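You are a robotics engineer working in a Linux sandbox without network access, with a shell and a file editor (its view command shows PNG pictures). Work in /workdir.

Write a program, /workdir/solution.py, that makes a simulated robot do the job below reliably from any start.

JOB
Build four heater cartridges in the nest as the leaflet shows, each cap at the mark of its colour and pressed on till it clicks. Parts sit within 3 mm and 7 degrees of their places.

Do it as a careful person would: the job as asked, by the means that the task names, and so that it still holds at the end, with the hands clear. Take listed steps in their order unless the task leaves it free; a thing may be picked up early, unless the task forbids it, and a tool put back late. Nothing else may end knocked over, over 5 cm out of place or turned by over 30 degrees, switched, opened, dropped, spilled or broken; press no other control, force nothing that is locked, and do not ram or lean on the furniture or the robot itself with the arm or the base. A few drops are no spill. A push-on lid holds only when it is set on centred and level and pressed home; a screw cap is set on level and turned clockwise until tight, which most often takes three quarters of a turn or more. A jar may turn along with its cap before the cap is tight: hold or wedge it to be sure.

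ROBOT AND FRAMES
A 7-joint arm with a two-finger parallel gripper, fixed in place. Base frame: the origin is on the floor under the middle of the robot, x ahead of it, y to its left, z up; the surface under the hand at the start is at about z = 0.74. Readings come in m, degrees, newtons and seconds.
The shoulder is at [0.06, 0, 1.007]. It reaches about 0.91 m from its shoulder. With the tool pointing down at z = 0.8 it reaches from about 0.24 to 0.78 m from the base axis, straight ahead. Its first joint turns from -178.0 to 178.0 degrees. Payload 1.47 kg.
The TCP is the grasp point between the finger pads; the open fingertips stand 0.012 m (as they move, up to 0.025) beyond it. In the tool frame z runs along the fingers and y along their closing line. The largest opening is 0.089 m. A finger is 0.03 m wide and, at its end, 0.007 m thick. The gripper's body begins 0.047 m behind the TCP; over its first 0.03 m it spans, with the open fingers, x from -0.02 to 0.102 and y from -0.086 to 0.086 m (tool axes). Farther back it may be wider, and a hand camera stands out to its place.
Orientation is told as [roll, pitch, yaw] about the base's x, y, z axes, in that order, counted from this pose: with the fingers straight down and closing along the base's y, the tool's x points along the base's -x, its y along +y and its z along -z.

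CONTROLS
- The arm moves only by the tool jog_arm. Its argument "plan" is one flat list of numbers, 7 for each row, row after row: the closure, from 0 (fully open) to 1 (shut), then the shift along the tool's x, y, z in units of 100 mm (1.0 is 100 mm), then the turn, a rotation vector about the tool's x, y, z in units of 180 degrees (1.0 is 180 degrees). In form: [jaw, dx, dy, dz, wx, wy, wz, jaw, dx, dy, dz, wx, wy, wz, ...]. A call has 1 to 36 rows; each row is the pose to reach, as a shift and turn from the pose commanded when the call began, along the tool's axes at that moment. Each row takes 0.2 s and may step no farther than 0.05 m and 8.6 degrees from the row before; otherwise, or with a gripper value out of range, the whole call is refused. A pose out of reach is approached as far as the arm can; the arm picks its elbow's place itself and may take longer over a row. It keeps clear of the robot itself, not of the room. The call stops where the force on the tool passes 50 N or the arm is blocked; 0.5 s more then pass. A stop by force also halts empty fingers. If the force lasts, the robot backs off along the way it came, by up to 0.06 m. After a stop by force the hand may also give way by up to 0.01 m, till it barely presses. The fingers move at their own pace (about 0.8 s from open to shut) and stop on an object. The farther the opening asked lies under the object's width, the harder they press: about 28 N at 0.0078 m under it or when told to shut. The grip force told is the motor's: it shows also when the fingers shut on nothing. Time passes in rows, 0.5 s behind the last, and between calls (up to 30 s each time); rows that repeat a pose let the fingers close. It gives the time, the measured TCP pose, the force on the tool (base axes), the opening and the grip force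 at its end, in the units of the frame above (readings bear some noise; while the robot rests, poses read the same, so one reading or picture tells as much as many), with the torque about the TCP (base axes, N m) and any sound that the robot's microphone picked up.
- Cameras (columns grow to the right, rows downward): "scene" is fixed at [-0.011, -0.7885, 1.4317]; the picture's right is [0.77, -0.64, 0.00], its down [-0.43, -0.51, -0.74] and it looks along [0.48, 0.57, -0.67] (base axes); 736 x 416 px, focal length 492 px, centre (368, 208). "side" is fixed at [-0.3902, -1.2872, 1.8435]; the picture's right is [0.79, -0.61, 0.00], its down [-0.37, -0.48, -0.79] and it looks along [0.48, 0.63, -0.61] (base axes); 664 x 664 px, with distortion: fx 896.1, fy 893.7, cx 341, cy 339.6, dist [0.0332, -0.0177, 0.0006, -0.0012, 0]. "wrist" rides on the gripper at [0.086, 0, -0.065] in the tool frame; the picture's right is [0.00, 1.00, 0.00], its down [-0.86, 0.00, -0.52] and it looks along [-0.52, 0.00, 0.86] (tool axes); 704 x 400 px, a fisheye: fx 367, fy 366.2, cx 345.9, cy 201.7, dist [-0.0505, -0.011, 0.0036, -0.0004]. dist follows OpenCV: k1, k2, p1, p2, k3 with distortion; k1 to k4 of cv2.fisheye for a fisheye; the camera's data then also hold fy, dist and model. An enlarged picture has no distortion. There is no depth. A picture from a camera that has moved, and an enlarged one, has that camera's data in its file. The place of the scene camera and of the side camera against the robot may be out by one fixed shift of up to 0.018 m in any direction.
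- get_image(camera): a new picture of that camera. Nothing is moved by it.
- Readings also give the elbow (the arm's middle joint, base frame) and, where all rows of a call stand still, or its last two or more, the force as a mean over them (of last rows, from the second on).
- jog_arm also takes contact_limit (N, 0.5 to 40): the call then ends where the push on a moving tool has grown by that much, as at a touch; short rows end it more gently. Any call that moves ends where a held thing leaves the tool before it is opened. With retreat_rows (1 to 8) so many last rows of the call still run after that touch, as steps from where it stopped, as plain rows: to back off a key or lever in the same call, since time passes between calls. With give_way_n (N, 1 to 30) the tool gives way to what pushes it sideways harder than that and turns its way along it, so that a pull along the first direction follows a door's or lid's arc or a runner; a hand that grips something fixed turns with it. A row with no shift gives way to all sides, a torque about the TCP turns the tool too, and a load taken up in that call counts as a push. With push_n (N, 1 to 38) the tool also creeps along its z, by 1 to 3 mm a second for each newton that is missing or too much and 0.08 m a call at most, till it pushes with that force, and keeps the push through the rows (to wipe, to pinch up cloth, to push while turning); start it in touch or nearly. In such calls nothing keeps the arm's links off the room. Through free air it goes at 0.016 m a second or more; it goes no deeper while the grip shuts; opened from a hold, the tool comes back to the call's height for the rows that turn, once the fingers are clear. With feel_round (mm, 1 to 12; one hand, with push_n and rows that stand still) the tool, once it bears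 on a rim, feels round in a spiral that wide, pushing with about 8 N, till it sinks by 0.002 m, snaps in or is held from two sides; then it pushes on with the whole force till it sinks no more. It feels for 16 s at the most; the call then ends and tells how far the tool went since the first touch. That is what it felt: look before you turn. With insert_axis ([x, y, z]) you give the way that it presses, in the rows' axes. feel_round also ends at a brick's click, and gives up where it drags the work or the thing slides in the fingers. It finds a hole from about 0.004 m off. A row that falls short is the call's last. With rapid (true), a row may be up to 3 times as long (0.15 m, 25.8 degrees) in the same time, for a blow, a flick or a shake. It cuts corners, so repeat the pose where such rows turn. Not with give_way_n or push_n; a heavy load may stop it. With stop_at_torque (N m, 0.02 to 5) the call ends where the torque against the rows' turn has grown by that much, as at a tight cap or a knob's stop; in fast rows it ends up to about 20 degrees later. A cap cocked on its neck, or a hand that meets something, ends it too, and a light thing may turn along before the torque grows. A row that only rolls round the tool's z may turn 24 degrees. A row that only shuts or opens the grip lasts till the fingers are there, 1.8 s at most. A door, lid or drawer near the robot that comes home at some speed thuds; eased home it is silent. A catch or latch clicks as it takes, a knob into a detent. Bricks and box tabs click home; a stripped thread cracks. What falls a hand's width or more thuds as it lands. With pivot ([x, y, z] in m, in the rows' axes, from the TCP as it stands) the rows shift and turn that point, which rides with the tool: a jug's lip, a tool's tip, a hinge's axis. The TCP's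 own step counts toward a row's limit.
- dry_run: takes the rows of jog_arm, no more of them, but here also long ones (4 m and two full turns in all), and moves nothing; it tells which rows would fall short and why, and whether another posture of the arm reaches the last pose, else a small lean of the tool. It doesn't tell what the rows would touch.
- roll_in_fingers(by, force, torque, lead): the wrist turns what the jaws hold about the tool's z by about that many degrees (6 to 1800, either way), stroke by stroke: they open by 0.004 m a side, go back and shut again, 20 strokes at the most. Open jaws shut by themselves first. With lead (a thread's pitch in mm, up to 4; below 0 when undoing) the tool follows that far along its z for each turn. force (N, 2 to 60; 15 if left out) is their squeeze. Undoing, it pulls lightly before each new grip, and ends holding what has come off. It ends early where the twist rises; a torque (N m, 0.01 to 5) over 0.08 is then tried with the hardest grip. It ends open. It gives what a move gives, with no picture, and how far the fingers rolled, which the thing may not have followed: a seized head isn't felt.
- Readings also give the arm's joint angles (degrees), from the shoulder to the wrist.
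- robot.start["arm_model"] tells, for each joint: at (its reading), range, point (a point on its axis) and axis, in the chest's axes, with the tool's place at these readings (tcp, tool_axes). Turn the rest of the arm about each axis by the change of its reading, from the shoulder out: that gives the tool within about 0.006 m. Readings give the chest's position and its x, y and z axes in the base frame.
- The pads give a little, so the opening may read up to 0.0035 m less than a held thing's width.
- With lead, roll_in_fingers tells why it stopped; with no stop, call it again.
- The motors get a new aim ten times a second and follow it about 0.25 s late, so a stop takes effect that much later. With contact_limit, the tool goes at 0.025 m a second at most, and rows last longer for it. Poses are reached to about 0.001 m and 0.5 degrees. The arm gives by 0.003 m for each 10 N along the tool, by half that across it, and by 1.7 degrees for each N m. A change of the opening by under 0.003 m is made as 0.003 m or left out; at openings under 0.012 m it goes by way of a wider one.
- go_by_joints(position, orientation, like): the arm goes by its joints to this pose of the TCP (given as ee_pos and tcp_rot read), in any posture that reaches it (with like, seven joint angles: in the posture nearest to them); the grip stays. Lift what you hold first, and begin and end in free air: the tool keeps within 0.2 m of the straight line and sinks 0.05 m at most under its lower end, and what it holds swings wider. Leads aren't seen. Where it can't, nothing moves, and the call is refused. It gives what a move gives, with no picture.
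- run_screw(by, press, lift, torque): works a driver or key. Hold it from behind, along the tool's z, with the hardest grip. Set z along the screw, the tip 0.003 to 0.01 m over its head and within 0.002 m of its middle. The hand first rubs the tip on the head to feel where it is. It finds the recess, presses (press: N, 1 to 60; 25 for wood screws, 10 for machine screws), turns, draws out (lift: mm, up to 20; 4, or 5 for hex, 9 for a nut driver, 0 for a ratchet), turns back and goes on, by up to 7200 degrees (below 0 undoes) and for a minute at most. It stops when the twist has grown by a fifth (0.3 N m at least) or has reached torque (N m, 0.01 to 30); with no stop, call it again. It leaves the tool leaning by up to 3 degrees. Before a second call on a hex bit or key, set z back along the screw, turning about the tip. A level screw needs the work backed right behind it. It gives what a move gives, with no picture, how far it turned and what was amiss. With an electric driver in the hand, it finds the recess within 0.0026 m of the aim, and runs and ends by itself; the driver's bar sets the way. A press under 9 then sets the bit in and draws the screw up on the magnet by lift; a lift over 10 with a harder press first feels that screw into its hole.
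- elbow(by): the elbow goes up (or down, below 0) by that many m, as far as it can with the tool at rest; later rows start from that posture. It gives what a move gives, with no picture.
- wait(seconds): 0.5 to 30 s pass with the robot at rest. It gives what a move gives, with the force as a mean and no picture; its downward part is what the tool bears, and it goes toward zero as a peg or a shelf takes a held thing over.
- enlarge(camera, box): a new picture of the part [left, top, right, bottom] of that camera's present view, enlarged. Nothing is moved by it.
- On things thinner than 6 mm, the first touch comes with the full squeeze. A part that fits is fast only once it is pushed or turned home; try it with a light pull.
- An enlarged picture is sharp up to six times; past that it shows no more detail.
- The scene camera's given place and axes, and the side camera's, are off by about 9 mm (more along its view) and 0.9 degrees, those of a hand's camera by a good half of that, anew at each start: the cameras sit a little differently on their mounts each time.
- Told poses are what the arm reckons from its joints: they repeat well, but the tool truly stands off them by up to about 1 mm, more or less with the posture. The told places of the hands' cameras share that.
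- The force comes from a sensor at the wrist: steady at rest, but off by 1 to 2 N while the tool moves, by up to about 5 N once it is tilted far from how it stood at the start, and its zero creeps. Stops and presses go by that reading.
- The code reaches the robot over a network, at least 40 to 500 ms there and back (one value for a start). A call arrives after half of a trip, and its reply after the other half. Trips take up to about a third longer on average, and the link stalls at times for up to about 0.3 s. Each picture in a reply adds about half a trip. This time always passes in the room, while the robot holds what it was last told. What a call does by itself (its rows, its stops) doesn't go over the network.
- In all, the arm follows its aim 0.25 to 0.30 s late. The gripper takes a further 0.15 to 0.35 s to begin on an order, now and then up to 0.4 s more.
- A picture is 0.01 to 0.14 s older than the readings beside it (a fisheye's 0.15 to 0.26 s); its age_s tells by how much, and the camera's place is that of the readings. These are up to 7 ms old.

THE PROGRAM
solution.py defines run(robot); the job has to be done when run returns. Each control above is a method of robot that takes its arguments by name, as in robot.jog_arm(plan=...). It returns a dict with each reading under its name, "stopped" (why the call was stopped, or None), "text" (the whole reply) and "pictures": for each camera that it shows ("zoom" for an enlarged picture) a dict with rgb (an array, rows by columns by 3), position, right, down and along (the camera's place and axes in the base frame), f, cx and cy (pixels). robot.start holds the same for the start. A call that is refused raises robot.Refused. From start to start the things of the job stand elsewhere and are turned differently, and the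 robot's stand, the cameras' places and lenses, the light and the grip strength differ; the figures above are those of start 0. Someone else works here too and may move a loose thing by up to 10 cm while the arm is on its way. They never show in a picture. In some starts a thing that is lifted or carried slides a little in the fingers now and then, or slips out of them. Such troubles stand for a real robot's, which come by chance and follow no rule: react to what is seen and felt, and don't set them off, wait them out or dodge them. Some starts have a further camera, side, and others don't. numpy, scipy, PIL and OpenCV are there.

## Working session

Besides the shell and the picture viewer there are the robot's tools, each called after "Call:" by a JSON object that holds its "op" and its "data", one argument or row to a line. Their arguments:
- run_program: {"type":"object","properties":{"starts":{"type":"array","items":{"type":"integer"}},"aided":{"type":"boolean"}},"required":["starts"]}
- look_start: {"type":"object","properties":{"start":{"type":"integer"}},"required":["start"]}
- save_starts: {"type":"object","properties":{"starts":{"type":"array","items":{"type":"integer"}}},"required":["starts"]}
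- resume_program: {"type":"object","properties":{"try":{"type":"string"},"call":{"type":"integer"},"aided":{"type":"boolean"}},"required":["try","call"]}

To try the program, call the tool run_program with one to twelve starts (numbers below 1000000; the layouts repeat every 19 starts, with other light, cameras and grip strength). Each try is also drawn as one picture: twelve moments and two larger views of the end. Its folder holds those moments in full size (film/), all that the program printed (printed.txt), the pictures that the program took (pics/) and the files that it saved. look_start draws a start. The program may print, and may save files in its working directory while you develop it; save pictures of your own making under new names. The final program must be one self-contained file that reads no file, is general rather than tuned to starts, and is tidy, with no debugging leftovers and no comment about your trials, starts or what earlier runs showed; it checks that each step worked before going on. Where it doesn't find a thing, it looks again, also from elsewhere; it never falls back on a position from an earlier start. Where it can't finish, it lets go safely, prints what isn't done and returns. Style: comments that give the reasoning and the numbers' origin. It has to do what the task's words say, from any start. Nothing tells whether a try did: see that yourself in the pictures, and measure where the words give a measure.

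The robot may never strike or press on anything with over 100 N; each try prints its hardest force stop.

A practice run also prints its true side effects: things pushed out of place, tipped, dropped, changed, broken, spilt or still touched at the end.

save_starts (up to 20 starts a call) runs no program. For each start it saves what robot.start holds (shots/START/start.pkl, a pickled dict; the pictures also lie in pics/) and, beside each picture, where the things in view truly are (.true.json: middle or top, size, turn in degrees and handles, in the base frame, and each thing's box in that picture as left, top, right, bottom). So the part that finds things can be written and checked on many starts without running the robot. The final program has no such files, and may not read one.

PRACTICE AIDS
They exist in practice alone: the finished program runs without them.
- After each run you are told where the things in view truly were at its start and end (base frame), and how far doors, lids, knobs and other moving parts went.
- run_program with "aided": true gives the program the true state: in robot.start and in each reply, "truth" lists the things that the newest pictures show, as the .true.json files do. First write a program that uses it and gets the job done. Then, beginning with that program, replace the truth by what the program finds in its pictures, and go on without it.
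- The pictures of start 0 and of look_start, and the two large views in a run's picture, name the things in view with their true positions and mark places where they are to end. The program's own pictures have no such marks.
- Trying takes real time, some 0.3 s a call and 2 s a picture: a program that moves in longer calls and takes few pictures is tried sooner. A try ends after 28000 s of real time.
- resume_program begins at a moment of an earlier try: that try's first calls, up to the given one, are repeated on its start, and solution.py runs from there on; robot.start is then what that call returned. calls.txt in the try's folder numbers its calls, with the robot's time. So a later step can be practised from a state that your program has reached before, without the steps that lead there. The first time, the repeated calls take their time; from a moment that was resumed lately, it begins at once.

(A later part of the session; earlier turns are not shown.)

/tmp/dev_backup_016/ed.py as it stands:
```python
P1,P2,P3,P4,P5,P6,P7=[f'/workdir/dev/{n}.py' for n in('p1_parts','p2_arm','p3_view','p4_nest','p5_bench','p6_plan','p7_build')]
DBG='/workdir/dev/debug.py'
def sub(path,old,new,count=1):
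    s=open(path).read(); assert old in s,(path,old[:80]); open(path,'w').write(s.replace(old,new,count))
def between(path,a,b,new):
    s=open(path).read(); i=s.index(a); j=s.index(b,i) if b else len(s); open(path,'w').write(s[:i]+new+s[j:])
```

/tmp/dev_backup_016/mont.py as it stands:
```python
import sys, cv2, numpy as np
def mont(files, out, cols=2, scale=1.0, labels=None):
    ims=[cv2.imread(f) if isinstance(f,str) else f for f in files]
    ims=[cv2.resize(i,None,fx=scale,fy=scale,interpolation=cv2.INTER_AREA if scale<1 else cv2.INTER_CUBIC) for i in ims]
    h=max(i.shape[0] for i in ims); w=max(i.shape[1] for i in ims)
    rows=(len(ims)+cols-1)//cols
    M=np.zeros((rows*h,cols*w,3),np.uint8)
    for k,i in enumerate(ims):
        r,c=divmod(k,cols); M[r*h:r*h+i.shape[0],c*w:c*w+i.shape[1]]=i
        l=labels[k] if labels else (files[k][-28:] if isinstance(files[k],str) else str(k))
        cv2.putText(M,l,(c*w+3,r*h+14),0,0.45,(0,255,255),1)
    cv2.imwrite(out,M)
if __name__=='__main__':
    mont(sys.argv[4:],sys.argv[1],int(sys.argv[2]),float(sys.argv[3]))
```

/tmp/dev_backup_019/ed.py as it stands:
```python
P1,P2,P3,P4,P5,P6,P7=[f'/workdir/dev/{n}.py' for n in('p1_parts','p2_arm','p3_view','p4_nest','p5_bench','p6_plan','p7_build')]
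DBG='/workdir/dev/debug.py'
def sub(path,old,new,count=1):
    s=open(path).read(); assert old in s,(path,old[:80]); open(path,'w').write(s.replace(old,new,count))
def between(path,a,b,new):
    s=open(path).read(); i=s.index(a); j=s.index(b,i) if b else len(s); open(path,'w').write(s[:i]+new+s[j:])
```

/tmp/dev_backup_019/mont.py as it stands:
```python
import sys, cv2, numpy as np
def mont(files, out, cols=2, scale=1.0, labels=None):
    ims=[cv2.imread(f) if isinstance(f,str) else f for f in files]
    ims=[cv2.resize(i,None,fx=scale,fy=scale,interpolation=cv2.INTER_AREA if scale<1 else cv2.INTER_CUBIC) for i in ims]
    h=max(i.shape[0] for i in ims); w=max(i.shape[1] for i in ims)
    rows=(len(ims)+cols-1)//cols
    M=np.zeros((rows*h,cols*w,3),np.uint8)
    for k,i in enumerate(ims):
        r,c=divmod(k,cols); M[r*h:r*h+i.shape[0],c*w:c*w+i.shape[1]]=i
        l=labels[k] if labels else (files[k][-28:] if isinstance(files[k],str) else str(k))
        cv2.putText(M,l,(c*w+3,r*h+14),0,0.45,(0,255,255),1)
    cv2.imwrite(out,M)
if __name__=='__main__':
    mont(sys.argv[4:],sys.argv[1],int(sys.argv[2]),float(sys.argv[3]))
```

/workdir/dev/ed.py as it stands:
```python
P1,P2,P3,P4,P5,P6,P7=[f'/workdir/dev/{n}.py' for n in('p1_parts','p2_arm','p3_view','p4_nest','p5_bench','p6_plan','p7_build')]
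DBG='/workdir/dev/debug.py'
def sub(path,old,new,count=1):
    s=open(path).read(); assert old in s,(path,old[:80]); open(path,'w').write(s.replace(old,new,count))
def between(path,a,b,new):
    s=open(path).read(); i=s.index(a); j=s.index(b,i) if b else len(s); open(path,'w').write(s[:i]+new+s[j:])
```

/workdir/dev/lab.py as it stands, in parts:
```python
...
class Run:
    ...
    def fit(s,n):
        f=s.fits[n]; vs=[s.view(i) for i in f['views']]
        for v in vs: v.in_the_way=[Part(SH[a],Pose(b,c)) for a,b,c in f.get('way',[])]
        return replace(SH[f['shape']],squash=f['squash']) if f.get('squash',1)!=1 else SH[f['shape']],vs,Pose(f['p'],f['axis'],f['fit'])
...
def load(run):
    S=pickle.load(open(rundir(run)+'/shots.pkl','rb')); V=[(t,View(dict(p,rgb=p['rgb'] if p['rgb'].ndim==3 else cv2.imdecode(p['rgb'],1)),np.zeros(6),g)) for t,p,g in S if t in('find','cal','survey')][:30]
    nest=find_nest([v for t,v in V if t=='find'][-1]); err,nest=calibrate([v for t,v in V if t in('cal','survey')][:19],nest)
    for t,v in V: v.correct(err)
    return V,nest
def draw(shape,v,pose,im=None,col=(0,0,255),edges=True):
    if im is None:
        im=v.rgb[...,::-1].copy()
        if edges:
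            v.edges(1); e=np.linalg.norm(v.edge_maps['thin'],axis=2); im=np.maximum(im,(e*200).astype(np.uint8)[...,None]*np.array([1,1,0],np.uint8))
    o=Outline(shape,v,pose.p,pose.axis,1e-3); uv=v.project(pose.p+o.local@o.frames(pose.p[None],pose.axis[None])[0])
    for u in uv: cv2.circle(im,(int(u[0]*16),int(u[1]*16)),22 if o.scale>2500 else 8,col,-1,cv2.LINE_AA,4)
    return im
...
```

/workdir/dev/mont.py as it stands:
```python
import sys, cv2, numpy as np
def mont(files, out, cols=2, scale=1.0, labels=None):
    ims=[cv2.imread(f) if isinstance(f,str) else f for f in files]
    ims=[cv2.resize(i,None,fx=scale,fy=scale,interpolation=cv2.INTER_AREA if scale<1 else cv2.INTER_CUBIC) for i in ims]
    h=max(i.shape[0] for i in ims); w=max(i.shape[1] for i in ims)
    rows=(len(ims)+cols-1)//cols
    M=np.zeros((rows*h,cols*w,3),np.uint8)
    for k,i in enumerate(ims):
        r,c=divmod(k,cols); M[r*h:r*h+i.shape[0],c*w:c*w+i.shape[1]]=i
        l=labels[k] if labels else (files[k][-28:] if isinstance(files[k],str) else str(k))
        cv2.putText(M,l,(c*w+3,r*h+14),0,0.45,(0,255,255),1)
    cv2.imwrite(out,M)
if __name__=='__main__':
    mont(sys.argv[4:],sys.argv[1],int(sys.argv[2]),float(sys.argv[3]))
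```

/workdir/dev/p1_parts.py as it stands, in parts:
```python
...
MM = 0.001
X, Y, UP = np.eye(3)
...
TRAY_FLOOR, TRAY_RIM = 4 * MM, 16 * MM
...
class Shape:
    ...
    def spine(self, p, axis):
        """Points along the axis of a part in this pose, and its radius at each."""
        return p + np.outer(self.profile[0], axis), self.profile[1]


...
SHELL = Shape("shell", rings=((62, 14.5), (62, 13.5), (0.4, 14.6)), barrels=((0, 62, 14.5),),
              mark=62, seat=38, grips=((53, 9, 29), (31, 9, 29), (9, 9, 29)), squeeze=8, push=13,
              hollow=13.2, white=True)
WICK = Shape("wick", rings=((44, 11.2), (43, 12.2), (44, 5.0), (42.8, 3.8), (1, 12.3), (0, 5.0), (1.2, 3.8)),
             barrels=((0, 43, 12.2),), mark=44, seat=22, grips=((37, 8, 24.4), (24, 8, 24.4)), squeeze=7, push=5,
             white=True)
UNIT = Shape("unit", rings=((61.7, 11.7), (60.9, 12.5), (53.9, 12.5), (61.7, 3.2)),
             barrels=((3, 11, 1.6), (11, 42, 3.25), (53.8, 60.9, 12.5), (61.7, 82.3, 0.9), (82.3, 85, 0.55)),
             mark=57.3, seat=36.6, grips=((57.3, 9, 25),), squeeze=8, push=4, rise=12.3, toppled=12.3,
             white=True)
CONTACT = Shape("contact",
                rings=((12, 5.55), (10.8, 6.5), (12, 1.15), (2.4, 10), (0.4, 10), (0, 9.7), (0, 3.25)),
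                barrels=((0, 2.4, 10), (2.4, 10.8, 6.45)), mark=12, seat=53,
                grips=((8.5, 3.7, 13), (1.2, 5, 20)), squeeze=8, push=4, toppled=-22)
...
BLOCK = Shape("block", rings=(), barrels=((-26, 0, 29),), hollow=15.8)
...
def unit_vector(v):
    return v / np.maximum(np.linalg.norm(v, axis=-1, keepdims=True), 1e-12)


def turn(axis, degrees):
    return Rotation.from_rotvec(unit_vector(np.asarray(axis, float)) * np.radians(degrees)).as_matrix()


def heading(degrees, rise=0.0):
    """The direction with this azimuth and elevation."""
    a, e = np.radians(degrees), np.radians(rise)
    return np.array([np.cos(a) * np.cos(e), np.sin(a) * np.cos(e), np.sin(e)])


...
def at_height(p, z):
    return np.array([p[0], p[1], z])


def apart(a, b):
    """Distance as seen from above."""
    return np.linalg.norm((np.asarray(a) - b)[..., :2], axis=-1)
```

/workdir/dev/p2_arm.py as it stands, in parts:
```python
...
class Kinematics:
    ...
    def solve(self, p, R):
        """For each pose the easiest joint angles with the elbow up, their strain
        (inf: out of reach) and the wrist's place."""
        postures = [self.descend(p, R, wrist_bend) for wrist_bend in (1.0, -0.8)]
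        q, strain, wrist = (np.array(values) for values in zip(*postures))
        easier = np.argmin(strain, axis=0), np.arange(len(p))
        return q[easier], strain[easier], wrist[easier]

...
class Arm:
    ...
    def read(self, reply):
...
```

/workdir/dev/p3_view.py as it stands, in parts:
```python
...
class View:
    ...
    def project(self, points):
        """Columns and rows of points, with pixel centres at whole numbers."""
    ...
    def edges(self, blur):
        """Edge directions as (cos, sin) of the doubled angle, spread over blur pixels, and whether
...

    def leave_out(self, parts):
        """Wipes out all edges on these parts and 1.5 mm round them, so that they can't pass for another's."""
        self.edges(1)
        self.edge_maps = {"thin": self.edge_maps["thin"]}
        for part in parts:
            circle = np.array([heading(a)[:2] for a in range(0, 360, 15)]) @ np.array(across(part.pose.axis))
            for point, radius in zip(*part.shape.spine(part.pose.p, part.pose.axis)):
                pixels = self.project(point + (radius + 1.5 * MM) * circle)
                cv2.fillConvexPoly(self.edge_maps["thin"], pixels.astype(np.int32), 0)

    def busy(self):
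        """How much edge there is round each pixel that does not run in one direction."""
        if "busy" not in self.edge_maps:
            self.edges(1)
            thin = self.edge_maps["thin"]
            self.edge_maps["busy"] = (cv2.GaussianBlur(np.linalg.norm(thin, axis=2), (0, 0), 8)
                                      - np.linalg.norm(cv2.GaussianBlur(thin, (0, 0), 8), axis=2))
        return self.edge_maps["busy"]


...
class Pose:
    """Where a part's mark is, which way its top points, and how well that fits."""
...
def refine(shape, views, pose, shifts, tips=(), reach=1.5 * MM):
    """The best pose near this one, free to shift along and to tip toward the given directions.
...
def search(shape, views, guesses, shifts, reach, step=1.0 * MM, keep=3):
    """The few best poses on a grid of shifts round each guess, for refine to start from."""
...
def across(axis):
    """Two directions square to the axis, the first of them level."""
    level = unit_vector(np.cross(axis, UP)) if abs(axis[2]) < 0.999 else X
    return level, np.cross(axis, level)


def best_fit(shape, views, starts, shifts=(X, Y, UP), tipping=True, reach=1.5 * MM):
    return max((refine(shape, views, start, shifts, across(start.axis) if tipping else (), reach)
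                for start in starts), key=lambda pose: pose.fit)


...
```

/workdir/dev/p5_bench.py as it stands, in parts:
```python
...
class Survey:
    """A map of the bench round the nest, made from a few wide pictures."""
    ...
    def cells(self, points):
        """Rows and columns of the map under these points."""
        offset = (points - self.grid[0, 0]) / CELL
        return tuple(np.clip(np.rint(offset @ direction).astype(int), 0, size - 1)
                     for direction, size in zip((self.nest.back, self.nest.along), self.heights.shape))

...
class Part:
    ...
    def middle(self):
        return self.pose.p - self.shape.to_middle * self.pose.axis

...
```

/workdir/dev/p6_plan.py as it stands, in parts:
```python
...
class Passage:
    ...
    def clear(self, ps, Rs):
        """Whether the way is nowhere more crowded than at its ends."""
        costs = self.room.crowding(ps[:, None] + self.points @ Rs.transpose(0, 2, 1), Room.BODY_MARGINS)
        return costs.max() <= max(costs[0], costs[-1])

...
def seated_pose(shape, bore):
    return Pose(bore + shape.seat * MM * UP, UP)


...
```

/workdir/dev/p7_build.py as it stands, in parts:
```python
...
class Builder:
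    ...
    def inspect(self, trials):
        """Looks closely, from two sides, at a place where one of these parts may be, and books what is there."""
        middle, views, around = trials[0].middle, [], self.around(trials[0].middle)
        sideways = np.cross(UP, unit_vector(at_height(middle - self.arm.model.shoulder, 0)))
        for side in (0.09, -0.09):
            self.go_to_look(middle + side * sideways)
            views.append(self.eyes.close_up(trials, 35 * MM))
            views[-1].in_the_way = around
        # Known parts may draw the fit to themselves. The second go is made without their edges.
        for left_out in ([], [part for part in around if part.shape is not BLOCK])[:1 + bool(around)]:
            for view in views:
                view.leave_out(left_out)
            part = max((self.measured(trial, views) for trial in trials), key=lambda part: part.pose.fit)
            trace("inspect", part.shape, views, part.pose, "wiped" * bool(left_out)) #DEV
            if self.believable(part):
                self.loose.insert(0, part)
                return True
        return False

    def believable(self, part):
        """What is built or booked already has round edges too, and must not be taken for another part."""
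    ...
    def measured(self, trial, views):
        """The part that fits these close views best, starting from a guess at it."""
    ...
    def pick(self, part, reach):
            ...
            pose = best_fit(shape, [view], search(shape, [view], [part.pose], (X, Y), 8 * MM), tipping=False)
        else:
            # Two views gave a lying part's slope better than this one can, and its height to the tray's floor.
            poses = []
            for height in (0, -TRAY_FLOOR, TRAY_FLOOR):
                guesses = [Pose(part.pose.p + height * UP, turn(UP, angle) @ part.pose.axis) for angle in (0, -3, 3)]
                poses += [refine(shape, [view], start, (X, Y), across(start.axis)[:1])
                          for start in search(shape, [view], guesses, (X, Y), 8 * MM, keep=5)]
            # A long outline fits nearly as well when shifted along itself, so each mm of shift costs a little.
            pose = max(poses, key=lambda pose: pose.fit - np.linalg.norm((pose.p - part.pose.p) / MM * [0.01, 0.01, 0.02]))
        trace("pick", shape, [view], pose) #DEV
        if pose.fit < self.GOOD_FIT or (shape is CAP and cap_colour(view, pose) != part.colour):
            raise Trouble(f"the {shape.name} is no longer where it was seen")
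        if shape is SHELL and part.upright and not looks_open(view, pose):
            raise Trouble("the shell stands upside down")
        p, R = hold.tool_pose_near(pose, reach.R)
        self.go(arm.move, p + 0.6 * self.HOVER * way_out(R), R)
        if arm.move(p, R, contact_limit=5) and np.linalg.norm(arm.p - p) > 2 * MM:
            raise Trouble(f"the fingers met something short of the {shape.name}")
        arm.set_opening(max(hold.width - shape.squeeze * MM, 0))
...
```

```bash
cd /workdir && cat dev/lab.py dev/debug.py dev/x_drops.py dev/stock_eval.py; ls dev runs; cat sumlog.sh
```

```text
import pickle,json,glob,time,sys,os
sys.path.insert(0,'/workdir/dev')
for n in sorted(glob.glob('/workdir/dev/p[0-9]_*.py')): exec(compile(open(n).read(),n,'exec'))
from mont import mont
CAMERA_AT=np.array([0.0863,0,-0.0649]); _vi=View.__init__
View.__init__=lambda s,p,*a: _vi(s,p,*a) if len(a)==3 else _vi(s,p,p.get('mount',CAMERA_AT),*a)
np.set_printoptions(suppress=True,linewidth=170,precision=4,legacy='1.25')
SH={s.name:s for s in STEPS+(BORE,BLOCK)}
def truth(st): return json.load(open(f'/workdir/shots/{st%19}/pics/000_side.true.json'))['things']
def rundir(run): return glob.glob(f'/workdir/runs/{int(run):03d}_*')[0] if str(run).isdigit() else f'/workdir/runs/{run}'
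class Run:
    def __init__(s,run):
        s.dir=rundir(run); s.S=pickle.load(open(s.dir+'/shots.pkl','rb')); s.fits={d['n']:d for k,d,g in s.S if k=='fit'}; s.cache={}
        s.err=[d['err'] for k,d,g in s.S if k not in('fit','truth','mark') and 'err' in d][-1]
    def view(s,i):
        if i not in s.cache:
            k,d,g=s.S[i]; d=dict(d)
            if d['rgb'].ndim<3: d['rgb']=cv2.imdecode(d['rgb'],1)
            s.cache[i]=View(d,s.err,g)
        return s.cache[i]
    def views(s,kind): return [s.view(i) for i,(k,d,g) in enumerate(s.S) if k==kind]
    def fit(s,n):
        f=s.fits[n]; vs=[s.view(i) for i in f['views']]
        for v in vs: v.in_the_way=[Part(SH[a],Pose(b,c)) for a,b,c in f.get('way',[])]
        return replace(SH[f['shape']],squash=f['squash']) if f.get('squash',1)!=1 else SH[f['shape']],vs,Pose(f['p'],f['axis'],f['fit'])
    def show(s,ns,out='/tmp/a.png',cols=3,scale=0.6,edges=False):
        ims=[];labels=[]
        for n in ns:
            sh,vs,pose=s.fit(n)
            for v in vs: ims.append(draw(sh,v,pose,edges=edges)); labels.append(f"#{n} {s.fits[n]['tag']} {pose.fit:.2f}")
        if os.path.exists(out): os.remove(out)
        mont(ims,out,cols,scale,labels)
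def load(run):
    S=pickle.load(open(rundir(run)+'/shots.pkl','rb')); V=[(t,View(dict(p,rgb=p['rgb'] if p['rgb'].ndim==3 else cv2.imdecode(p['rgb'],1)),np.zeros(6),g)) for t,p,g in S if t in('find','cal','survey')][:30]
    nest=find_nest([v for t,v in V if t=='find'][-1]); err,nest=calibrate([v for t,v in V if t in('cal','survey')][:19],nest)
    for t,v in V: v.correct(err)
    return V,nest
def draw(shape,v,pose,im=None,col=(0,0,255),edges=True):
    if im is None:
        im=v.rgb[...,::-1].copy()
        if edges:
            v.edges(1); e=np.linalg.norm(v.edge_maps['thin'],axis=2); im=np.maximum(im,(e*200).astype(np.uint8)[...,None]*np.array([1,1,0],np.uint8))
    o=Outline(shape,v,pose.p,pose.axis,1e-3); uv=v.project(pose.p+o.local@o.frames(pose.p[None],pose.axis[None])[0])
    for u in uv: cv2.circle(im,(int(u[0]*16),int(u[1]*16)),22 if o.scale>2500 else 8,col,-1,cv2.LINE_AA,4)
    return im
def start_of(st): return pickle.load(open(f'/workdir/shots/{st}/start.pkl','rb'))
def mapimg(S,parts=(),pts=None,scale=1.3):
    im=np.median([np.where(v.shows(S.grid)[...,None],v.sample(S.grid),np.nan) for v in S.views],0) if 0 else np.nanmedian([np.where(v.shows(S.grid)[...,None],v.sample(S.grid),np.nan) for v in S.views],0)
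    im=np.nan_to_num(im).astype(np.uint8)[...,::-1].copy(); h=S.heights-S.nest.bench
    for lv,c in ((.002,(255,255,0)),(.02,(0,255,0)),(.05,(0,0,255)),(.15,(255,0,255))):
        cv2.drawContours(im,cv2.findContours((h>lv).astype(np.uint8),cv2.RETR_LIST,cv2.CHAIN_APPROX_NONE)[0],-1,c,1)
    for p in parts:
        r,c=S.cells(p.shape.spine(p.pose.p,p.pose.axis)[0]); im[r,c]=(0,0,255)
    if pts is not None: r,c=S.cells(pts); im[r,c]=(0,255,255)
    return cv2.resize(im[::-1],None,fx=scale,fy=scale)
def cached(name):
    pics,err,n=pickle.load(open(glob.glob(f'/workdir/cache/{name}*')[0],'rb')); return [View(p,err,g) for p,g in pics],Nest(*n)
NAMES=[os.path.basename(f)[:-4] for f in sorted(glob.glob('/workdir/cache/*.pkl'))]


# ---- development only ----
import pickle, time, os, traceback
np.set_printoptions(suppress=True, linewidth=200, legacy='1.25')
_RD = []; _SH = []; _N = [0]; _T = [0]
def trace(tag, shape, views, pose, extra=''):
    _N[0] += 1
    v = views[0]
    hand = f" hand {((pose.p - v.tool_p) @ v.tool_R / MM).round(1)}" if tag == 'held' else ''
    print(f"  #{_N[0]} t{_T[0]:.0f} {tag} {shape.name} fit {pose.fit:.2f} p {pose.p.round(4)} off-vertical {angle_between(pose.axis, UP):.1f}{hand} {extra}")
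    _SH.append(('fit', dict(n=_N[0], tag=tag, shape=shape.name, p=pose.p, axis=pose.axis, fit=pose.fit, views=[w.index for w in views], squash=shape.squash, way=[(q.shape.name, q.pose.p, q.pose.axis) for q in v.in_the_way]), None))
_view = Eyes.view
def _view2(self, picture):
    v = _view(self, picture); v.index = len(_SH)
    kind = 'zoom' if picture.get('model') != 'fisheye' else _KIND[0]
    _SH.append((kind, dict(picture, rgb=cv2.imencode('.png', picture['rgb'])[1], err=self.mount_error, mount=self.mount), self.arm.gap)); return v
Eyes.view = _view2
_KIND = ['find']
_fn = find_nest
def find_nest(view):
    n = _fn(view)
    if n: _KIND[0] = 'cal'
    return n
_lob = Builder.look_over_bench
def _lob2(self, *a):
    _KIND[0] = 'survey'; return _lob(self, *a)
Builder.look_over_bench = _lob2
_ts = Builder.take_stock
def _ts2(self, *a):
    t = time.time(); _ts(self, *a)
    print('stock', ' '.join(sh.name + ':' + ','.join(f'{p.pose.fit:.2f}' for p in self.loose if p.shape is sh) for sh in STEPS), f'{time.time() - t:.0f}s nest {self.nest.middle.round(4)} err {(self.eyes.mount_error * 1e3).round(1)} mount {(self.eyes.mount * 1e3).round(1)}')
Builder.take_stock = _ts2
_read = Arm.read
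def _read2(self, reply):
    _T[0] = reply['t']; _RD.append([reply['t'], *reply['ee_pos'], *reply['tcp_rot'], *reply['joint angles'], *reply['force'], reply['finger_gap'], reply['grasp_force']])
    if reply.get('heard'): print('    heard', reply['heard'], reply['t'])
    if reply['stopped'] and 'as much as was asked' not in reply['stopped']: print('    STOP', reply['t'], reply['stopped'][:200])
    return _read(self, reply)
Arm.read = _read2
_TRUTH = {}
class _Spy:
    def __init__(s, r): s._r = r
    def __getattr__(s, n):
        f = getattr(s._r, n)
        if n in ('get_image', 'enlarge'):
            def h(**k):
                r = f(**k)
                if r.get('truth'): _SH.append(('truth', r['truth'], None))
                return r
            return h
        if n != 'go_by_joints': return f
        def g(**k):
            try: return f(**k)
            except s._r.Refused as e:
                print('    go_by_joints no:', str(e)[:200], np.round(k['position'], 3), np.round(k['orientation']), np.round(k['like'])); raise
        return g
_run = run
def run(robot):
    import io, contextlib, sys
    log = open('log.txt', 'w', buffering=1); t = time.time(); err = None
    try:
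        with contextlib.redirect_stdout(log): _run(_Spy(robot))
    except Exception:
        err = traceback.format_exc(); log.write(err)
    finally:
        log.close(); np.savetxt('reads.txt', np.array(_RD), fmt='%.4g'); pickle.dump(_SH, open('shots.pkl', 'wb'))
    L = [l.rstrip()[:110] for l in open('log.txt') if 'looking again' in l or 'Not done' in l or 'All four' in l or 'refused' in l or 'given up' in l or 'Stopped' in l]
    import resource
    print(len(L), '\n'.join(L[-2:]), f'[{time.time() - t:.0f}s cpu {time.process_time():.0f}s {resource.getrusage(0).ru_maxrss >> 10} MB]')
    if err: print(err[-700:])

# experiment: let parts fall on their way to the nest
_rng = np.random.default_rng()
def _drop(self, colour, share):
    arm = self.arm; shape = self.held.shape; bore = self.nest.bores[colour]
    z = Room(self.survey, self.known()).ceiling + 0.02 + shape.below + _rng.uniform(0, 0.03) + (arm.p[2] - self.pose_in_hand().p[2])
    a = at_height(arm.p, z); b = at_height(bore, z)
    if share > 0.1: arm.move(a)
    else: a = arm.p; b = a + 0.03 * UP
    end = a + share * (b - a)
    poses = arm.line(end, arm.R, (arm.p, arm.R)); step = (end - a) / len(poses) * (share < 0.9)
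    rows = arm.rows(poses); arm.opening = self.hold.width + 4 * MM
    rows = np.array(rows + arm.rows([(end + step * min(i, 2), arm.R) for i in (1, 2, 3)])).reshape(-1, 7)
    rows[-5:, 0] = rows[-1, 0]
    arm.read(arm.robot.jog_arm(plan=rows.ravel().tolist()))
    print('DROPPED', shape.name, round(share, 2), arm.p.round(3))
    arm.set_opening(max(self.hold.width - shape.squeeze * MM, 0))
_insert = Builder.insert
_DONE = set()
def _insert2(self, colour):
    key = (self.held.shape.name, colour)
    if key not in _DONE and _rng.uniform() < 0.35:
        _DONE.add(key)
        _drop(self, colour, min(_rng.uniform(0.1, 1.1), 1)); self.expect_held()
    return _insert(self, colour)
Builder.insert = _insert2
exec(open('dev/lab.py').read())
class B(Builder):
    def __init__(s,nest): s.nest=nest; s.survey=None; s.stacks={c:[] for c in nest.bores}; s.loose=[]; s.in_work=None; s.log=[]
    def inspect(s,trials):
        p=trials[0]; ok=any(np.linalg.norm(np.array(t['centre'])-p.middle)<0.012 and p.shape.name in t['name'] for t in s.T)
        s.log.append(f"{p.shape.name[:2]}{p.pose.fit:.2f}{'' if ok else 'X'}")
        if ok: s.loose.append(p)
for n in sys.argv[1:] or NAMES:
    V,nest=cached(n); b=B(nest); b.T=truth(int(n.split('start')[1])); t=time.time(); b.take_stock(V)
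    bad=[(p.shape.name,p.middle.round(3)) for p in b.loose if p.shape is not CAP and not any(np.linalg.norm(np.array(t['centre'])-p.middle)<0.012 and p.shape.name in t['name'] for t in b.T)]
    print(n,len(b.loose),b.log,bad,f'{time.time()-t:.0f}s',flush=True)
dev:
base0.py
cal0.py
debug.py
e1.py
e2.py
e3.py
e4.py
e5.py
e6.py
ed.py
geo.py
geo2.py
insp_eval.py
lab.py
mkcache.py
mont.py
odd_eval.py
p1_parts.py
p2_arm.py
p3_view.py
p4_nest.py
p5_bench.py
p6_plan.py
p7_build.py
stock_eval.py
t1.py
t2.py
t3.py
t4.py
t5.py
t6.py
x_closeups.py
x_drops.py
x_scatter.py
x_swing.py
x_wedge.py

runs:
001_start0
003_start0
005_start0
006_start0
007_start0
008_start0
009_start0
010_start10
010_start14
010_start15
010_start8
011_start0
012_start0
012_start2
013_start0
014_start1
014_start3
014_start4
014_start5
014_start6
014_start7
015_start10
015_start11
015_start12
015_start13
015_start14
015_start15
015_start16
015_start17
015_start18
015_start3
015_start8
015_start9
016_start12
016_start13
016_start16
016_start9
017_start9
018_start9
019_start10
019_start12
019_start13
019_start14
019_start9
020_start47
020_start48
020_start50
020_start51
020_start52
020_start54
021_start0
021_start12
021_start2
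021_start5
022_start1
022_start13
022_start3
022_start7
023_start0
024_start0
025_start57
025_start58
025_start59
025_start60
025_start61
025_start67
029_start14
029_start5
029_start61
029_start7
#!/bin/bash
# brief of run logs: troubles with the lines before them
for d in "$@"; do for f in /workdir/runs/$d*/log.txt; do echo "== $(basename $(dirname $f))"; grep -n -B${B:-2} -E "looking again|Not done|given up|Stopped|STOP|thud|while putting|Traceback" $f | grep -v "^--" | cut -c1-${W:-165}; done; done
```

View /tmp/a.png

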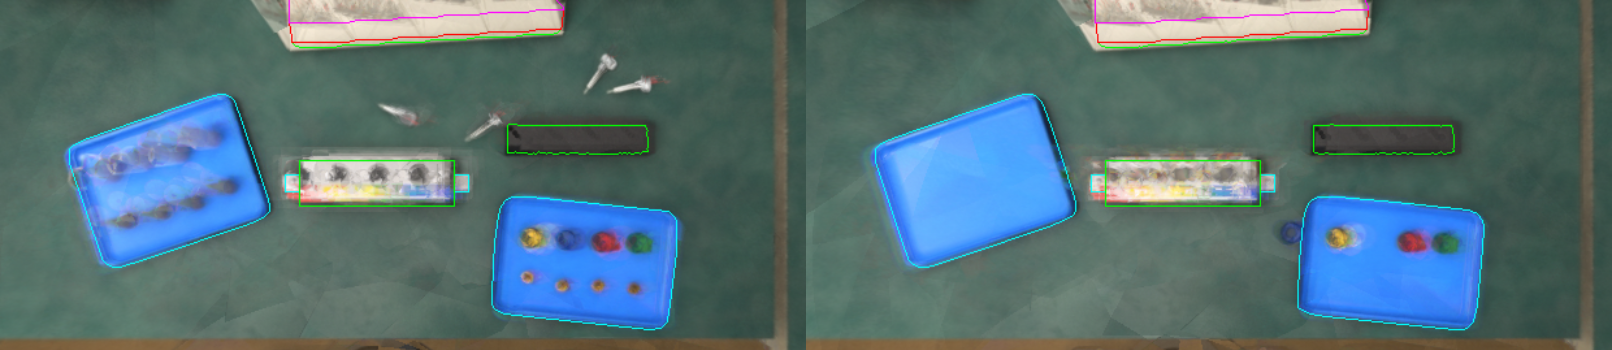

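```bash
cd /workdir && (python3 dev/stock_eval.py > /tmp/stock.txt 2>&1 &) ; grep -n -E "#1(3[6-9]|4[0-9]) " runs/029_start14/log.txt | cut -c1-170; grep -n "DROPPED" runs/029_start14/log.txt | tail -3
```

```text
290:  #136 t1969 pick contact fit 0.97 p [ 0.5966 -0.0495  0.7562] off-vertical 0.0 
294:  #137 t1989 seated contact fit 0.28 p [0.4211 0.3517 0.8266] off-vertical 0.0 off [2.3 2.7 4. ]
295:  #138 t1989 seated contact fit 0.32 p [0.4209 0.3529 0.824 ] off-vertical 0.0 off [2.1 4.  1.4]
296:  #139 t2043 inspect contact fit 0.58 p [0.4126 0.3421 0.7981] off-vertical 154.9 
297:  #140 t2062 inspect contact fit 0.96 p [0.4593 0.3078 0.8229] off-vertical 0.0 
298:  #141 t2074 inspect contact fit 0.96 p [0.5002 0.2662 0.823 ] off-vertical 0.0 
299:  #142 t2086 inspect contact fit 0.95 p [0.4594 0.3081 0.8231] off-vertical 0.0 
300:  #143 t2101 inspect contact fit 0.62 p [0.4174 0.3407 0.7949] off-vertical 163.6 
301:  #144 t2110 inspect contact fit 0.10 p [0.4959 0.3025 0.7437] off-vertical 13.3 
302:  #145 t2120 inspect contact fit 0.11 p [0.955  0.3872 0.7277] off-vertical 107.9 
303:  #146 t2132 inspect contact fit 0.82 p [0.4366 0.3364 0.8748] off-vertical 173.3 
306:  #147 t2150 pick contact fit 0.06 p [0.4509 0.3306 0.8748] off-vertical 168.1 
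308:  #148 t2158 seated contact fit 0.28 p [0.4212 0.3519 0.8267] off-vertical 0.0 off [2.4 2.9 4.1]
309:  #149 t2158 seated contact fit 0.40 p [0.4226 0.3544 0.8297] off-vertical 0.0 off [3.7 5.5 7.1]
168:DROPPED wick 0.32 [0.257 0.454 0.895]
250:DROPPED unit 1 [0.378 0.39  0.941]
292:DROPPED contact 0.95 [0.429 0.328 0.887]
```

```bash
cd /workdir && cat > /tmp/w.py <<'E'
exec(open('dev/lab.py').read())
r=Run('029_start14')
V,nest=load('029_start14')
class B(Builder):
    def __init__(s): s.nest=nest; s.loose=[]; s.stacks={}
b=B()
b.survey=Survey([v for t,v in V if t=='survey'][:11],nest)
print(nest.bores)
for i,(c,bore) in enumerate(nest.bores.items()):
    b.stacks[c]=[Part(sh,seated_pose(sh,bore)) for sh in (SHELL,WICK,UNIT)+((CONTACT,) if i>=2 else ())]
T=np.array([0.439,0.298,0.778])
ims=[]
for n in (139,140,141,142,143,146):
    sh,vs,pose=r.fit(n); r.cache.clear()
    # where the view was aimed
    import numpy.linalg as la
    A=sum(np.eye(3)-np.outer(v.axes[:,2],v.axes[:,2]) for v in vs); mid=la.solve(A,sum((np.eye(3)-np.outer(v.axes[:,2],v.axes[:,2]))@v.eye for v in vs))
    around=b.around(mid)
    for v in vs: v.in_the_way=around; v.leave_out([p for p in around if p.shape is not BLOCK])
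    t=time.time(); part=b.measured(Part(CONTACT,Pose(mid+CONTACT.to_middle*UP,UP)),vs)
    print(n,mid.round(3),'dist',round(apart(mid,T),3),'->',part.middle.round(4),part.pose.axis.round(2),round(part.pose.fit,2),b.believable(part),f'{time.time()-t:.0f}s')
    if n in (140,142): ims+=[draw(CONTACT,v,part.pose) for v in vs]
if os.path.exists('/tmp/a.png'): os.remove('/tmp/a.png')
mont(ims,'/tmp/a.png',4,0.55,['']*4)
E
python3 /tmp/w.py
```

```text
{'red': array([0.3778, 0.39  , 0.7696]), 'yellow': array([0.4188, 0.349 , 0.7696]), 'green': array([0.4599, 0.308 , 0.7696]), 'blue': array([0.5009, 0.267 , 0.7696])}
139 [-0.021 -0.085 -2.945] dist 0.599 -> [-0.0195 -0.088  -2.9458] [-0.18  0.14  0.97] 0.0 False 1s
140 [ 0.027 -0.02  -2.508] dist 0.52 -> [ 0.0285 -0.0229 -2.5091] [-0.18  0.14  0.97] 0.0 False 1s
141 [-0.037 -0.082 -3.325] dist 0.609 -> [-0.0351 -0.0849 -3.3262] [-0.18  0.14  0.97] 0.0 False 1s
142 [-0.017 -0.078 -3.281] dist 0.591 -> [-0.0199 -0.0831 -3.2836] [-0.17 -0.07  0.98] 0.0 False 1s
143 [-0.204 -0.206 -4.84 ] dist 0.817 -> [-0.202  -0.2127 -4.8408] [-0.16  0.25  0.95] 0.0 False 1s
146 [ 0.008 -0.048 -2.911] dist 0.553 -> [ 0.009  -0.051  -2.9122] [-0.18  0.14  0.97] 0.0 False 1s
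```

```bash
cd /workdir && python3 - <<'E'
s=open('/tmp/w.py').read()
old=s[s.index("    A=sum("):s.index("    around=")]
new="""    ds=[unit_vector(v.axes@np.array([(v.rgb.shape[1]/2-v.picture['cx'])/v.picture['f'],(v.rgb.shape[0]/2-v.picture['cy'])/v.picture['f'],1])) for v in vs]
    A=sum(np.eye(3)-np.outer(d,d) for d in ds); mid=la.solve(A,sum((np.eye(3)-np.outer(d,d))@v.eye for v,d in zip(vs,ds)))
"""
open('/tmp/w.py','w').write(s.replace(old,new))
E
python3 /tmp/w.py; cat /tmp/stock.txt
```

```text
{'red': array([0.3778, 0.39  , 0.7696]), 'yellow': array([0.4188, 0.349 , 0.7696]), 'green': array([0.4599, 0.308 , 0.7696]), 'blue': array([0.5009, 0.267 , 0.7696])}
139 [0.401 0.323 0.782] dist 0.045 -> [0.4035 0.3222 0.7638] [-0.07 -0.22 -0.97] 0.17 False 5s
140 [0.439 0.298 0.779] dist 0.001 -> [0.4379 0.2984 0.778 ] [-0.26  0.91 -0.34] 0.48 True 5s
141 [0.485 0.296 0.778] dist 0.046 -> [0.4719 0.3316 0.7435] [-0.71 -0.7  -0.03] 0.45 False 5s
142 [0.446 0.336 0.779] dist 0.039 -> [0.4709 0.3331 0.7033] [-0.7  -0.71  0.01] 0.5 False 5s
143 [0.44  0.356 0.748] dist 0.058 -> [0.4383 0.3649 0.7235] [-0.7  -0.71  0.03] 0.66 False 3s
146 [0.419 0.351 0.84 ] dist 0.056 -> [0.3853 0.3376 0.7975] [ 0.7   0.7  -0.16] 0.31 False 5s
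012_start0 20 ['un0.52', 'un0.51', 'un0.49', 'un0.49'] [] 22s
012_start2 20 ['un0.60', 'un0.54', 'un0.52', 'un0.52'] [] 19s
014_start1 20 ['un0.52', 'un0.52', 'un0.49', 'un0.45'] [] 14s
```

View /tmp/a.png

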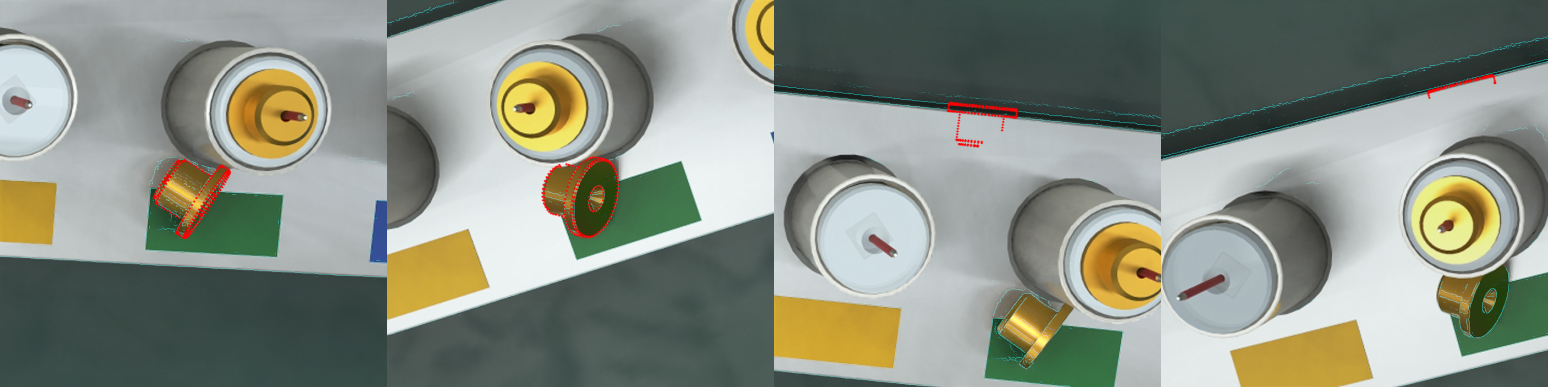

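```bash
cd /workdir && python3 - <<'E'
exec(open('dev/ed.py').read())
between(P3,'    def leave_out(self, parts):','    def busy(self):','''    def leave_out(self, parts, survey):
        """Wipes out the edges on what shows of these parts over the ground, and 1.5 mm
        round that, so that they can't pass for another part's."""
        self.edges(1)
        self.edge_maps = {"thin": self.edge_maps["thin"]}
        for part in parts:
            circle = np.array([heading(a)[:2] for a in range(0, 360, 15)]) @ np.array(across(part.pose.axis))
            for point, radius in zip(*part.shape.spine(part.pose.p, part.pose.axis)):
                if point[2] > survey.heights[survey.cells(point)]:
                    pixels = self.project(point + (radius + 1.5 * MM) * circle)
                    cv2.fillConvexPoly(self.edge_maps["thin"], pixels.astype(np.int32), 0)

''')
sub(P7,'view.leave_out(left_out)','view.leave_out(left_out, self.survey)')
sub(P7,'''            # A long outline fits nearly as well when shifted along itself, so each mm of shift costs a little.
            pose = max(poses, key=lambda pose: pose.fit - np.linalg.norm((pose.p - part.pose.p) / MM * [0.01, 0.01, 0.02]))
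''','''            # A long outline fits nearly as well when shifted along itself, so each mm of shift costs a little.
            price = np.array([0.01, 0.01, 0.02]) / MM
            pose = max(poses, key=lambda pose: pose.fit - np.linalg.norm((pose.p - part.pose.p) * price))
''')
E
sed -n '/def leave_out/,/def busy/p' dev/p3_view.py
sed -i 's/if p.shape is not BLOCK\])/if p.shape is not BLOCK],b.survey)/; s/for n in (139,140,141,142,143,146)/for n in (140,142,139)/' /tmp/w.py; python3 /tmp/w.py; grep -n -E "#1(8[89]|9[0-5]) " runs/029_start61/log.txt | cut -c1-150
```

```text
    def leave_out(self, parts, survey):
        """Wipes out the edges on what shows of these parts over the ground, and 1.5 mm
        round that, so that they can't pass for another part's."""
        self.edges(1)
        self.edge_maps = {"thin": self.edge_maps["thin"]}
        for part in parts:
            circle = np.array([heading(a)[:2] for a in range(0, 360, 15)]) @ np.array(across(part.pose.axis))
            for point, radius in zip(*part.shape.spine(part.pose.p, part.pose.axis)):
                if point[2] > survey.heights[survey.cells(point)]:
                    pixels = self.project(point + (radius + 1.5 * MM) * circle)
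                    cv2.fillConvexPoly(self.edge_maps["thin"], pixels.astype(np.int32), 0)

    def busy(self):
{'red': array([0.3778, 0.39  , 0.7696]), 'yellow': array([0.4188, 0.349 , 0.7696]), 'green': array([0.4599, 0.308 , 0.7696]), 'blue': array([0.5009, 0.267 , 0.7696])}
140 [0.439 0.298 0.779] dist 0.001 -> [0.4379 0.2984 0.778 ] [-0.26  0.91 -0.34] 0.48 True 6s
142 [0.446 0.336 0.779] dist 0.039 -> [0.4657 0.3384 0.702 ] [-0.71 -0.71  0.01] 0.49 False 6s
139 [0.401 0.323 0.782] dist 0.045 -> [0.4035 0.3222 0.7638] [-0.07 -0.22 -0.97] 0.17 False 6s
336:  #188 t2822 seated cap fit 0.27 p [0.5369 0.3691 0.8138] off-vertical 0.0 off [ 0.1 -2.2 -3.1]
337:  #189 t2875 inspect cap fit 0.83 p [0.5337 0.2567 0.7425] off-vertical 180.0 
340:  #190 t2886 pick cap fit 0.63 p [0.5294 0.2577 0.7425] off-vertical 178.9 
342:  #191 t2899 seated cap fit 0.27 p [0.5373 0.3693 0.8137] off-vertical 0.0 off [ 0.6 -2.1 -3.2]
343:  #192 t2899 seated cap fit 0.27 p [0.5373 0.3693 0.8138] off-vertical 0.0 off [ 0.6 -2.1 -3.2]
344:  #193 t2951 inspect cap fit 0.82 p [0.5337 0.2566 0.7425] off-vertical 180.0 
347:  #194 t2961 pick cap fit 0.66 p [0.5378 0.2581 0.7425] off-vertical 179.1 
351:  #195 t2988 seated cap fit 0.21 p [0.5366 0.3678 0.8118] off-vertical 0.0 off [-0.1 -3.5 -5.2]
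```

```bash
cd /workdir && cat >> /tmp/w.py <<'E'
r.cache.clear(); sh,vs,pose=r.fit(140); around=b.around(T)
p=Pose(np.array([0.4379,0.2984,0.778])+CONTACT.to_middle*unit_vector(np.array([-0.26,0.91,-0.34])),unit_vector(np.array([-0.26,0.91,-0.34])))
for v in vs: v.in_the_way=around
p=best_fit(CONTACT,vs,[p]); print([refine(CONTACT,[v],p,v.axes.T[:2],reach=1.2*MM).fit for v in vs],p)
ims=[draw(CONTACT,v,p) for v in vs]
for v in vs: v.leave_out([q for q in around if q.shape is not BLOCK],b.survey)
print([refine(CONTACT,[v],p,v.axes.T[:2],reach=1.2*MM).fit for v in vs])
ims+=[draw(CONTACT,v,p) for v in vs]
os.remove('/tmp/a.png'); mont([im[180:520,180:520] for im in ims],'/tmp/a.png',4,1.1,['']*4)
E
sed -i 's/for n in (140,142,139)/for n in (140,)/; s/^mont(ims,.*//; s/^if os.path.exists.*//' /tmp/w.py; python3 /tmp/w.py
```

```text
{'red': array([0.3778, 0.39  , 0.7696]), 'yellow': array([0.4188, 0.349 , 0.7696]), 'green': array([0.4599, 0.308 , 0.7696]), 'blue': array([0.5009, 0.267 , 0.7696])}
140 [0.439 0.298 0.779] dist 0.001 -> [0.4379 0.2984 0.778 ] [-0.26  0.91 -0.34] 0.48 True 4s
[0.5136486291885376, 0.7386234402656555] Pose(p=array([0.4361, 0.3043, 0.7754]), axis=array([-0.2612,  0.9047, -0.3367]), fit=0.5950236320495605)
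[0.48325905203819275, 0.6635974645614624]
```

View /tmp/a.png

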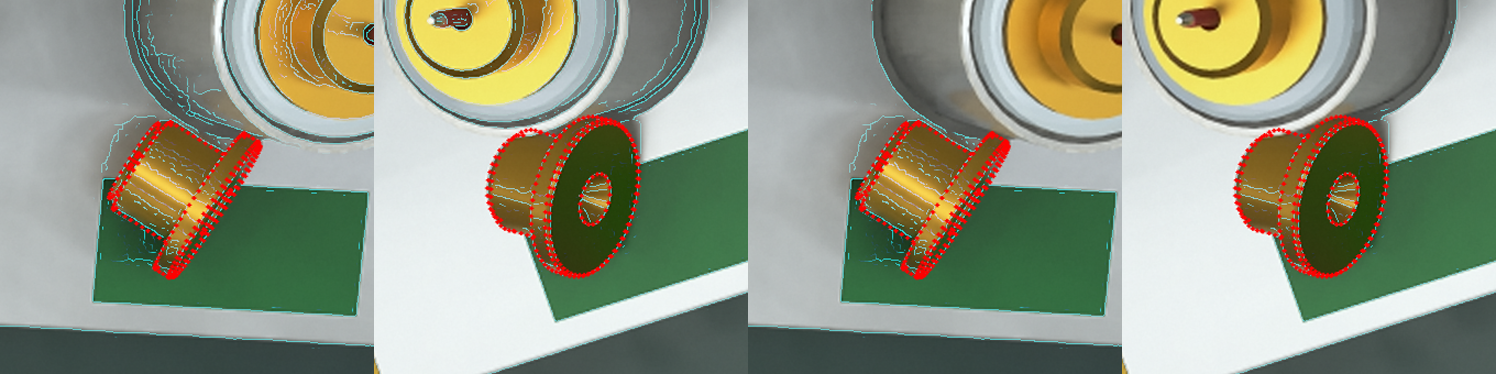

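```bash
cd /workdir && cat > /tmp/w2.py <<'E'
exec(open('dev/lab.py').read())
def pickfit(shape,view,pp):
    poses=[]
    for height in (0,-TRAY_FLOOR,TRAY_FLOOR):
        guesses=[Pose(pp.p+height*UP,turn(UP,a)@pp.axis) for a in (0,-3,3)]
        poses+=[refine(shape,[view],s,(X,Y),across(s.axis)[:1]) for s in search(shape,[view],guesses,(X,Y),8*MM,keep=5)]
    price=np.array([0.01,0.01,0.02])/MM
    return max(poses,key=lambda p:p.fit-np.linalg.norm((p.p-pp.p)*price))
r=Run('029_start61')
for a,n in ((189,190),(193,194)):
    sh,vs,pose=r.fit(n); pp=r.fit(a)[2]
    t=time.time(); q=pickfit(sh,vs[0],pp); print(n,pp.p,pose.p,round(pose.fit,2),'->',q.p,round(q.fit,2),f'{time.time()-t:.1f}s')
del r
# units of normal runs: the variants must not move a well-placed part
for run in ('025_start57','025_start60','025_start67','029_start5'):
    r=Run(run); ins=[f for f in r.fits.values() if f['tag']=='inspect' and f['shape']=='unit']
    for n,f in r.fits.items():
        if f['tag']=='pick' and f['shape']=='unit':
            c=[g for g in ins if g['n']<n and apart(g['p'],f['p'])<0.012]
            if not c: continue
            g=c[-1]; sh,vs,pose=r.fit(n); q=pickfit(sh,vs[0],Pose(g['p'],g['axis']))
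            print(run,n,round(pose.fit,2),round(q.fit,2),((q.p-pose.p)/MM).round(1))
    del r
E
python3 /tmp/w2.py; cat /tmp/stock.txt
```

```text
190 [0.5337 0.2567 0.7425] [0.5294 0.2577 0.7425] 0.63 -> [0.5337 0.2572 0.7385] 0.67 1.0s
194 [0.5337 0.2566 0.7425] [0.5378 0.2581 0.7425] 0.66 -> [0.5378 0.2581 0.7425] 0.66 0.9s
025_start57 47 0.57 0.57 [0. 0. 0.]
025_start57 49 0.85 0.85 [0. 0. 0.]
025_start57 54 0.84 0.84 [0. 0. 0.]
025_start57 59 0.76 0.76 [0. 0. 0.]
025_start57 64 0.7 0.7 [0. 0. 0.]
025_start60 47 0.87 0.87 [0. 0. 0.]
025_start60 52 0.61 0.61 [0. 0. 0.]
025_start60 54 0.93 0.93 [0. 0. 0.]
025_start60 59 0.65 0.65 [0. 0. 0.]
025_start60 64 0.68 0.68 [0. 0. 0.]
025_start67 48 0.79 0.79 [0. 0. 0.]
025_start67 53 0.77 0.77 [0. 0. 0.]
025_start67 55 0.8 0.8 [0. 0. 0.]
025_start67 60 0.83 0.83 [0. 0. 0.]
025_start67 65 0.7 0.7 [0. 0. 0.]
025_start67 67 0.87 0.87 [0. 0. 0.]
029_start5 61 0.67 0.67 [0. 0. 0.]
029_start5 63 0.79 0.79 [0. 0. 0.]
029_start5 67 0.88 0.88 [0. 0. 0.]
029_start5 71 0.71 0.71 [0. 0. 0.]
029_start5 73 0.75 0.75 [0. 0. 0.]
029_start5 78 0.77 0.77 [0. 0. 0.]
029_start5 83 0.64 0.64 [0. 0. 0.]
029_start5 85 0.88 0.88 [0. 0. 0.]
029_start5 90 0.65 0.65 [0. 0. 0.]
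029_start5 92 0.87 0.87 [0. 0. 0.]
012_start0 20 ['un0.52', 'un0.51', 'un0.49', 'un0.49'] [] 22s
012_start2 20 ['un0.60', 'un0.54', 'un0.52', 'un0.52'] [] 19s
014_start1 20 ['un0.52', 'un0.52', 'un0.49', 'un0.45'] [] 14s
014_start4 20 ['un0.56', 'un0.56', 'un0.55', 'un0.51'] [] 14s
014_start5 20 ['un0.59', 'un0.56', 'un0.51', 'un0.48'] [] 15s
014_start6 20 ['un0.57', 'un0.57', 'un0.56', 'un0.54'] [] 20s
014_start7 20 ['un0.57', 'un0.55', 'un0.49', 'un0.48'] [] 21s
015_start11 20 ['un0.64', 'un0.50', 'un0.43', 'un0.38'] [] 20s
015_start15 20 ['un0.58', 'un0.56', 'un0.55', 'un0.49'] [] 16s
015_start17 20 ['un0.57', 'un0.56', 'un0.56', 'un0.54'] [] 15s
015_start18 20 ['un0.60', 'un0.58', 'un0.58', 'un0.57'] [] 15s
```

```bash
cd /workdir && cat > /tmp/w3.py <<'E'
exec(open('/tmp/w2.py').read().split("r=Run(")[0])
r=Run('029_start61'); ims=[]
for a,n in ((189,190),(193,194)):
    sh,vs,pose=r.fit(n); s2,v2,pp=r.fit(a)
    free=best_fit(sh,v2,[pp],reach=2*MM); print('free',free)
    for z in (0.7385,0.740,0.741):
        q=pickfit(sh,vs[0],Pose(at_height(pp.p,z),pp.axis)); print(n,z,q.p,round(q.fit,2))
        if z==0.740: ims+=[draw(sh,vs[0],pose),draw(sh,vs[0],q)]
os.remove('/tmp/a.png'); mont(ims,'/tmp/a.png',4,0.55,['']*4)
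E
python3 /tmp/w3.py
```

```text
free Pose(p=array([0.5337, 0.2567, 0.741 ]), axis=array([-0.0054, -0.0016, -1.    ]), fit=0.8393627405166626)
190 0.7385 [0.5338 0.2572 0.7385] 0.67
190 0.74 [0.5341 0.2573 0.74  ] 0.74
190 0.741 [0.5323 0.2573 0.741 ] 0.82
free Pose(p=array([0.5337, 0.2566, 0.7407]), axis=array([-0.0054,  0.0008, -1.    ]), fit=0.8137151002883911)
194 0.7385 [0.5332 0.2556 0.7385] 0.59
194 0.74 [0.5334 0.2565 0.74  ] 0.67
194 0.741 [0.535  0.2571 0.741 ] 0.84
```

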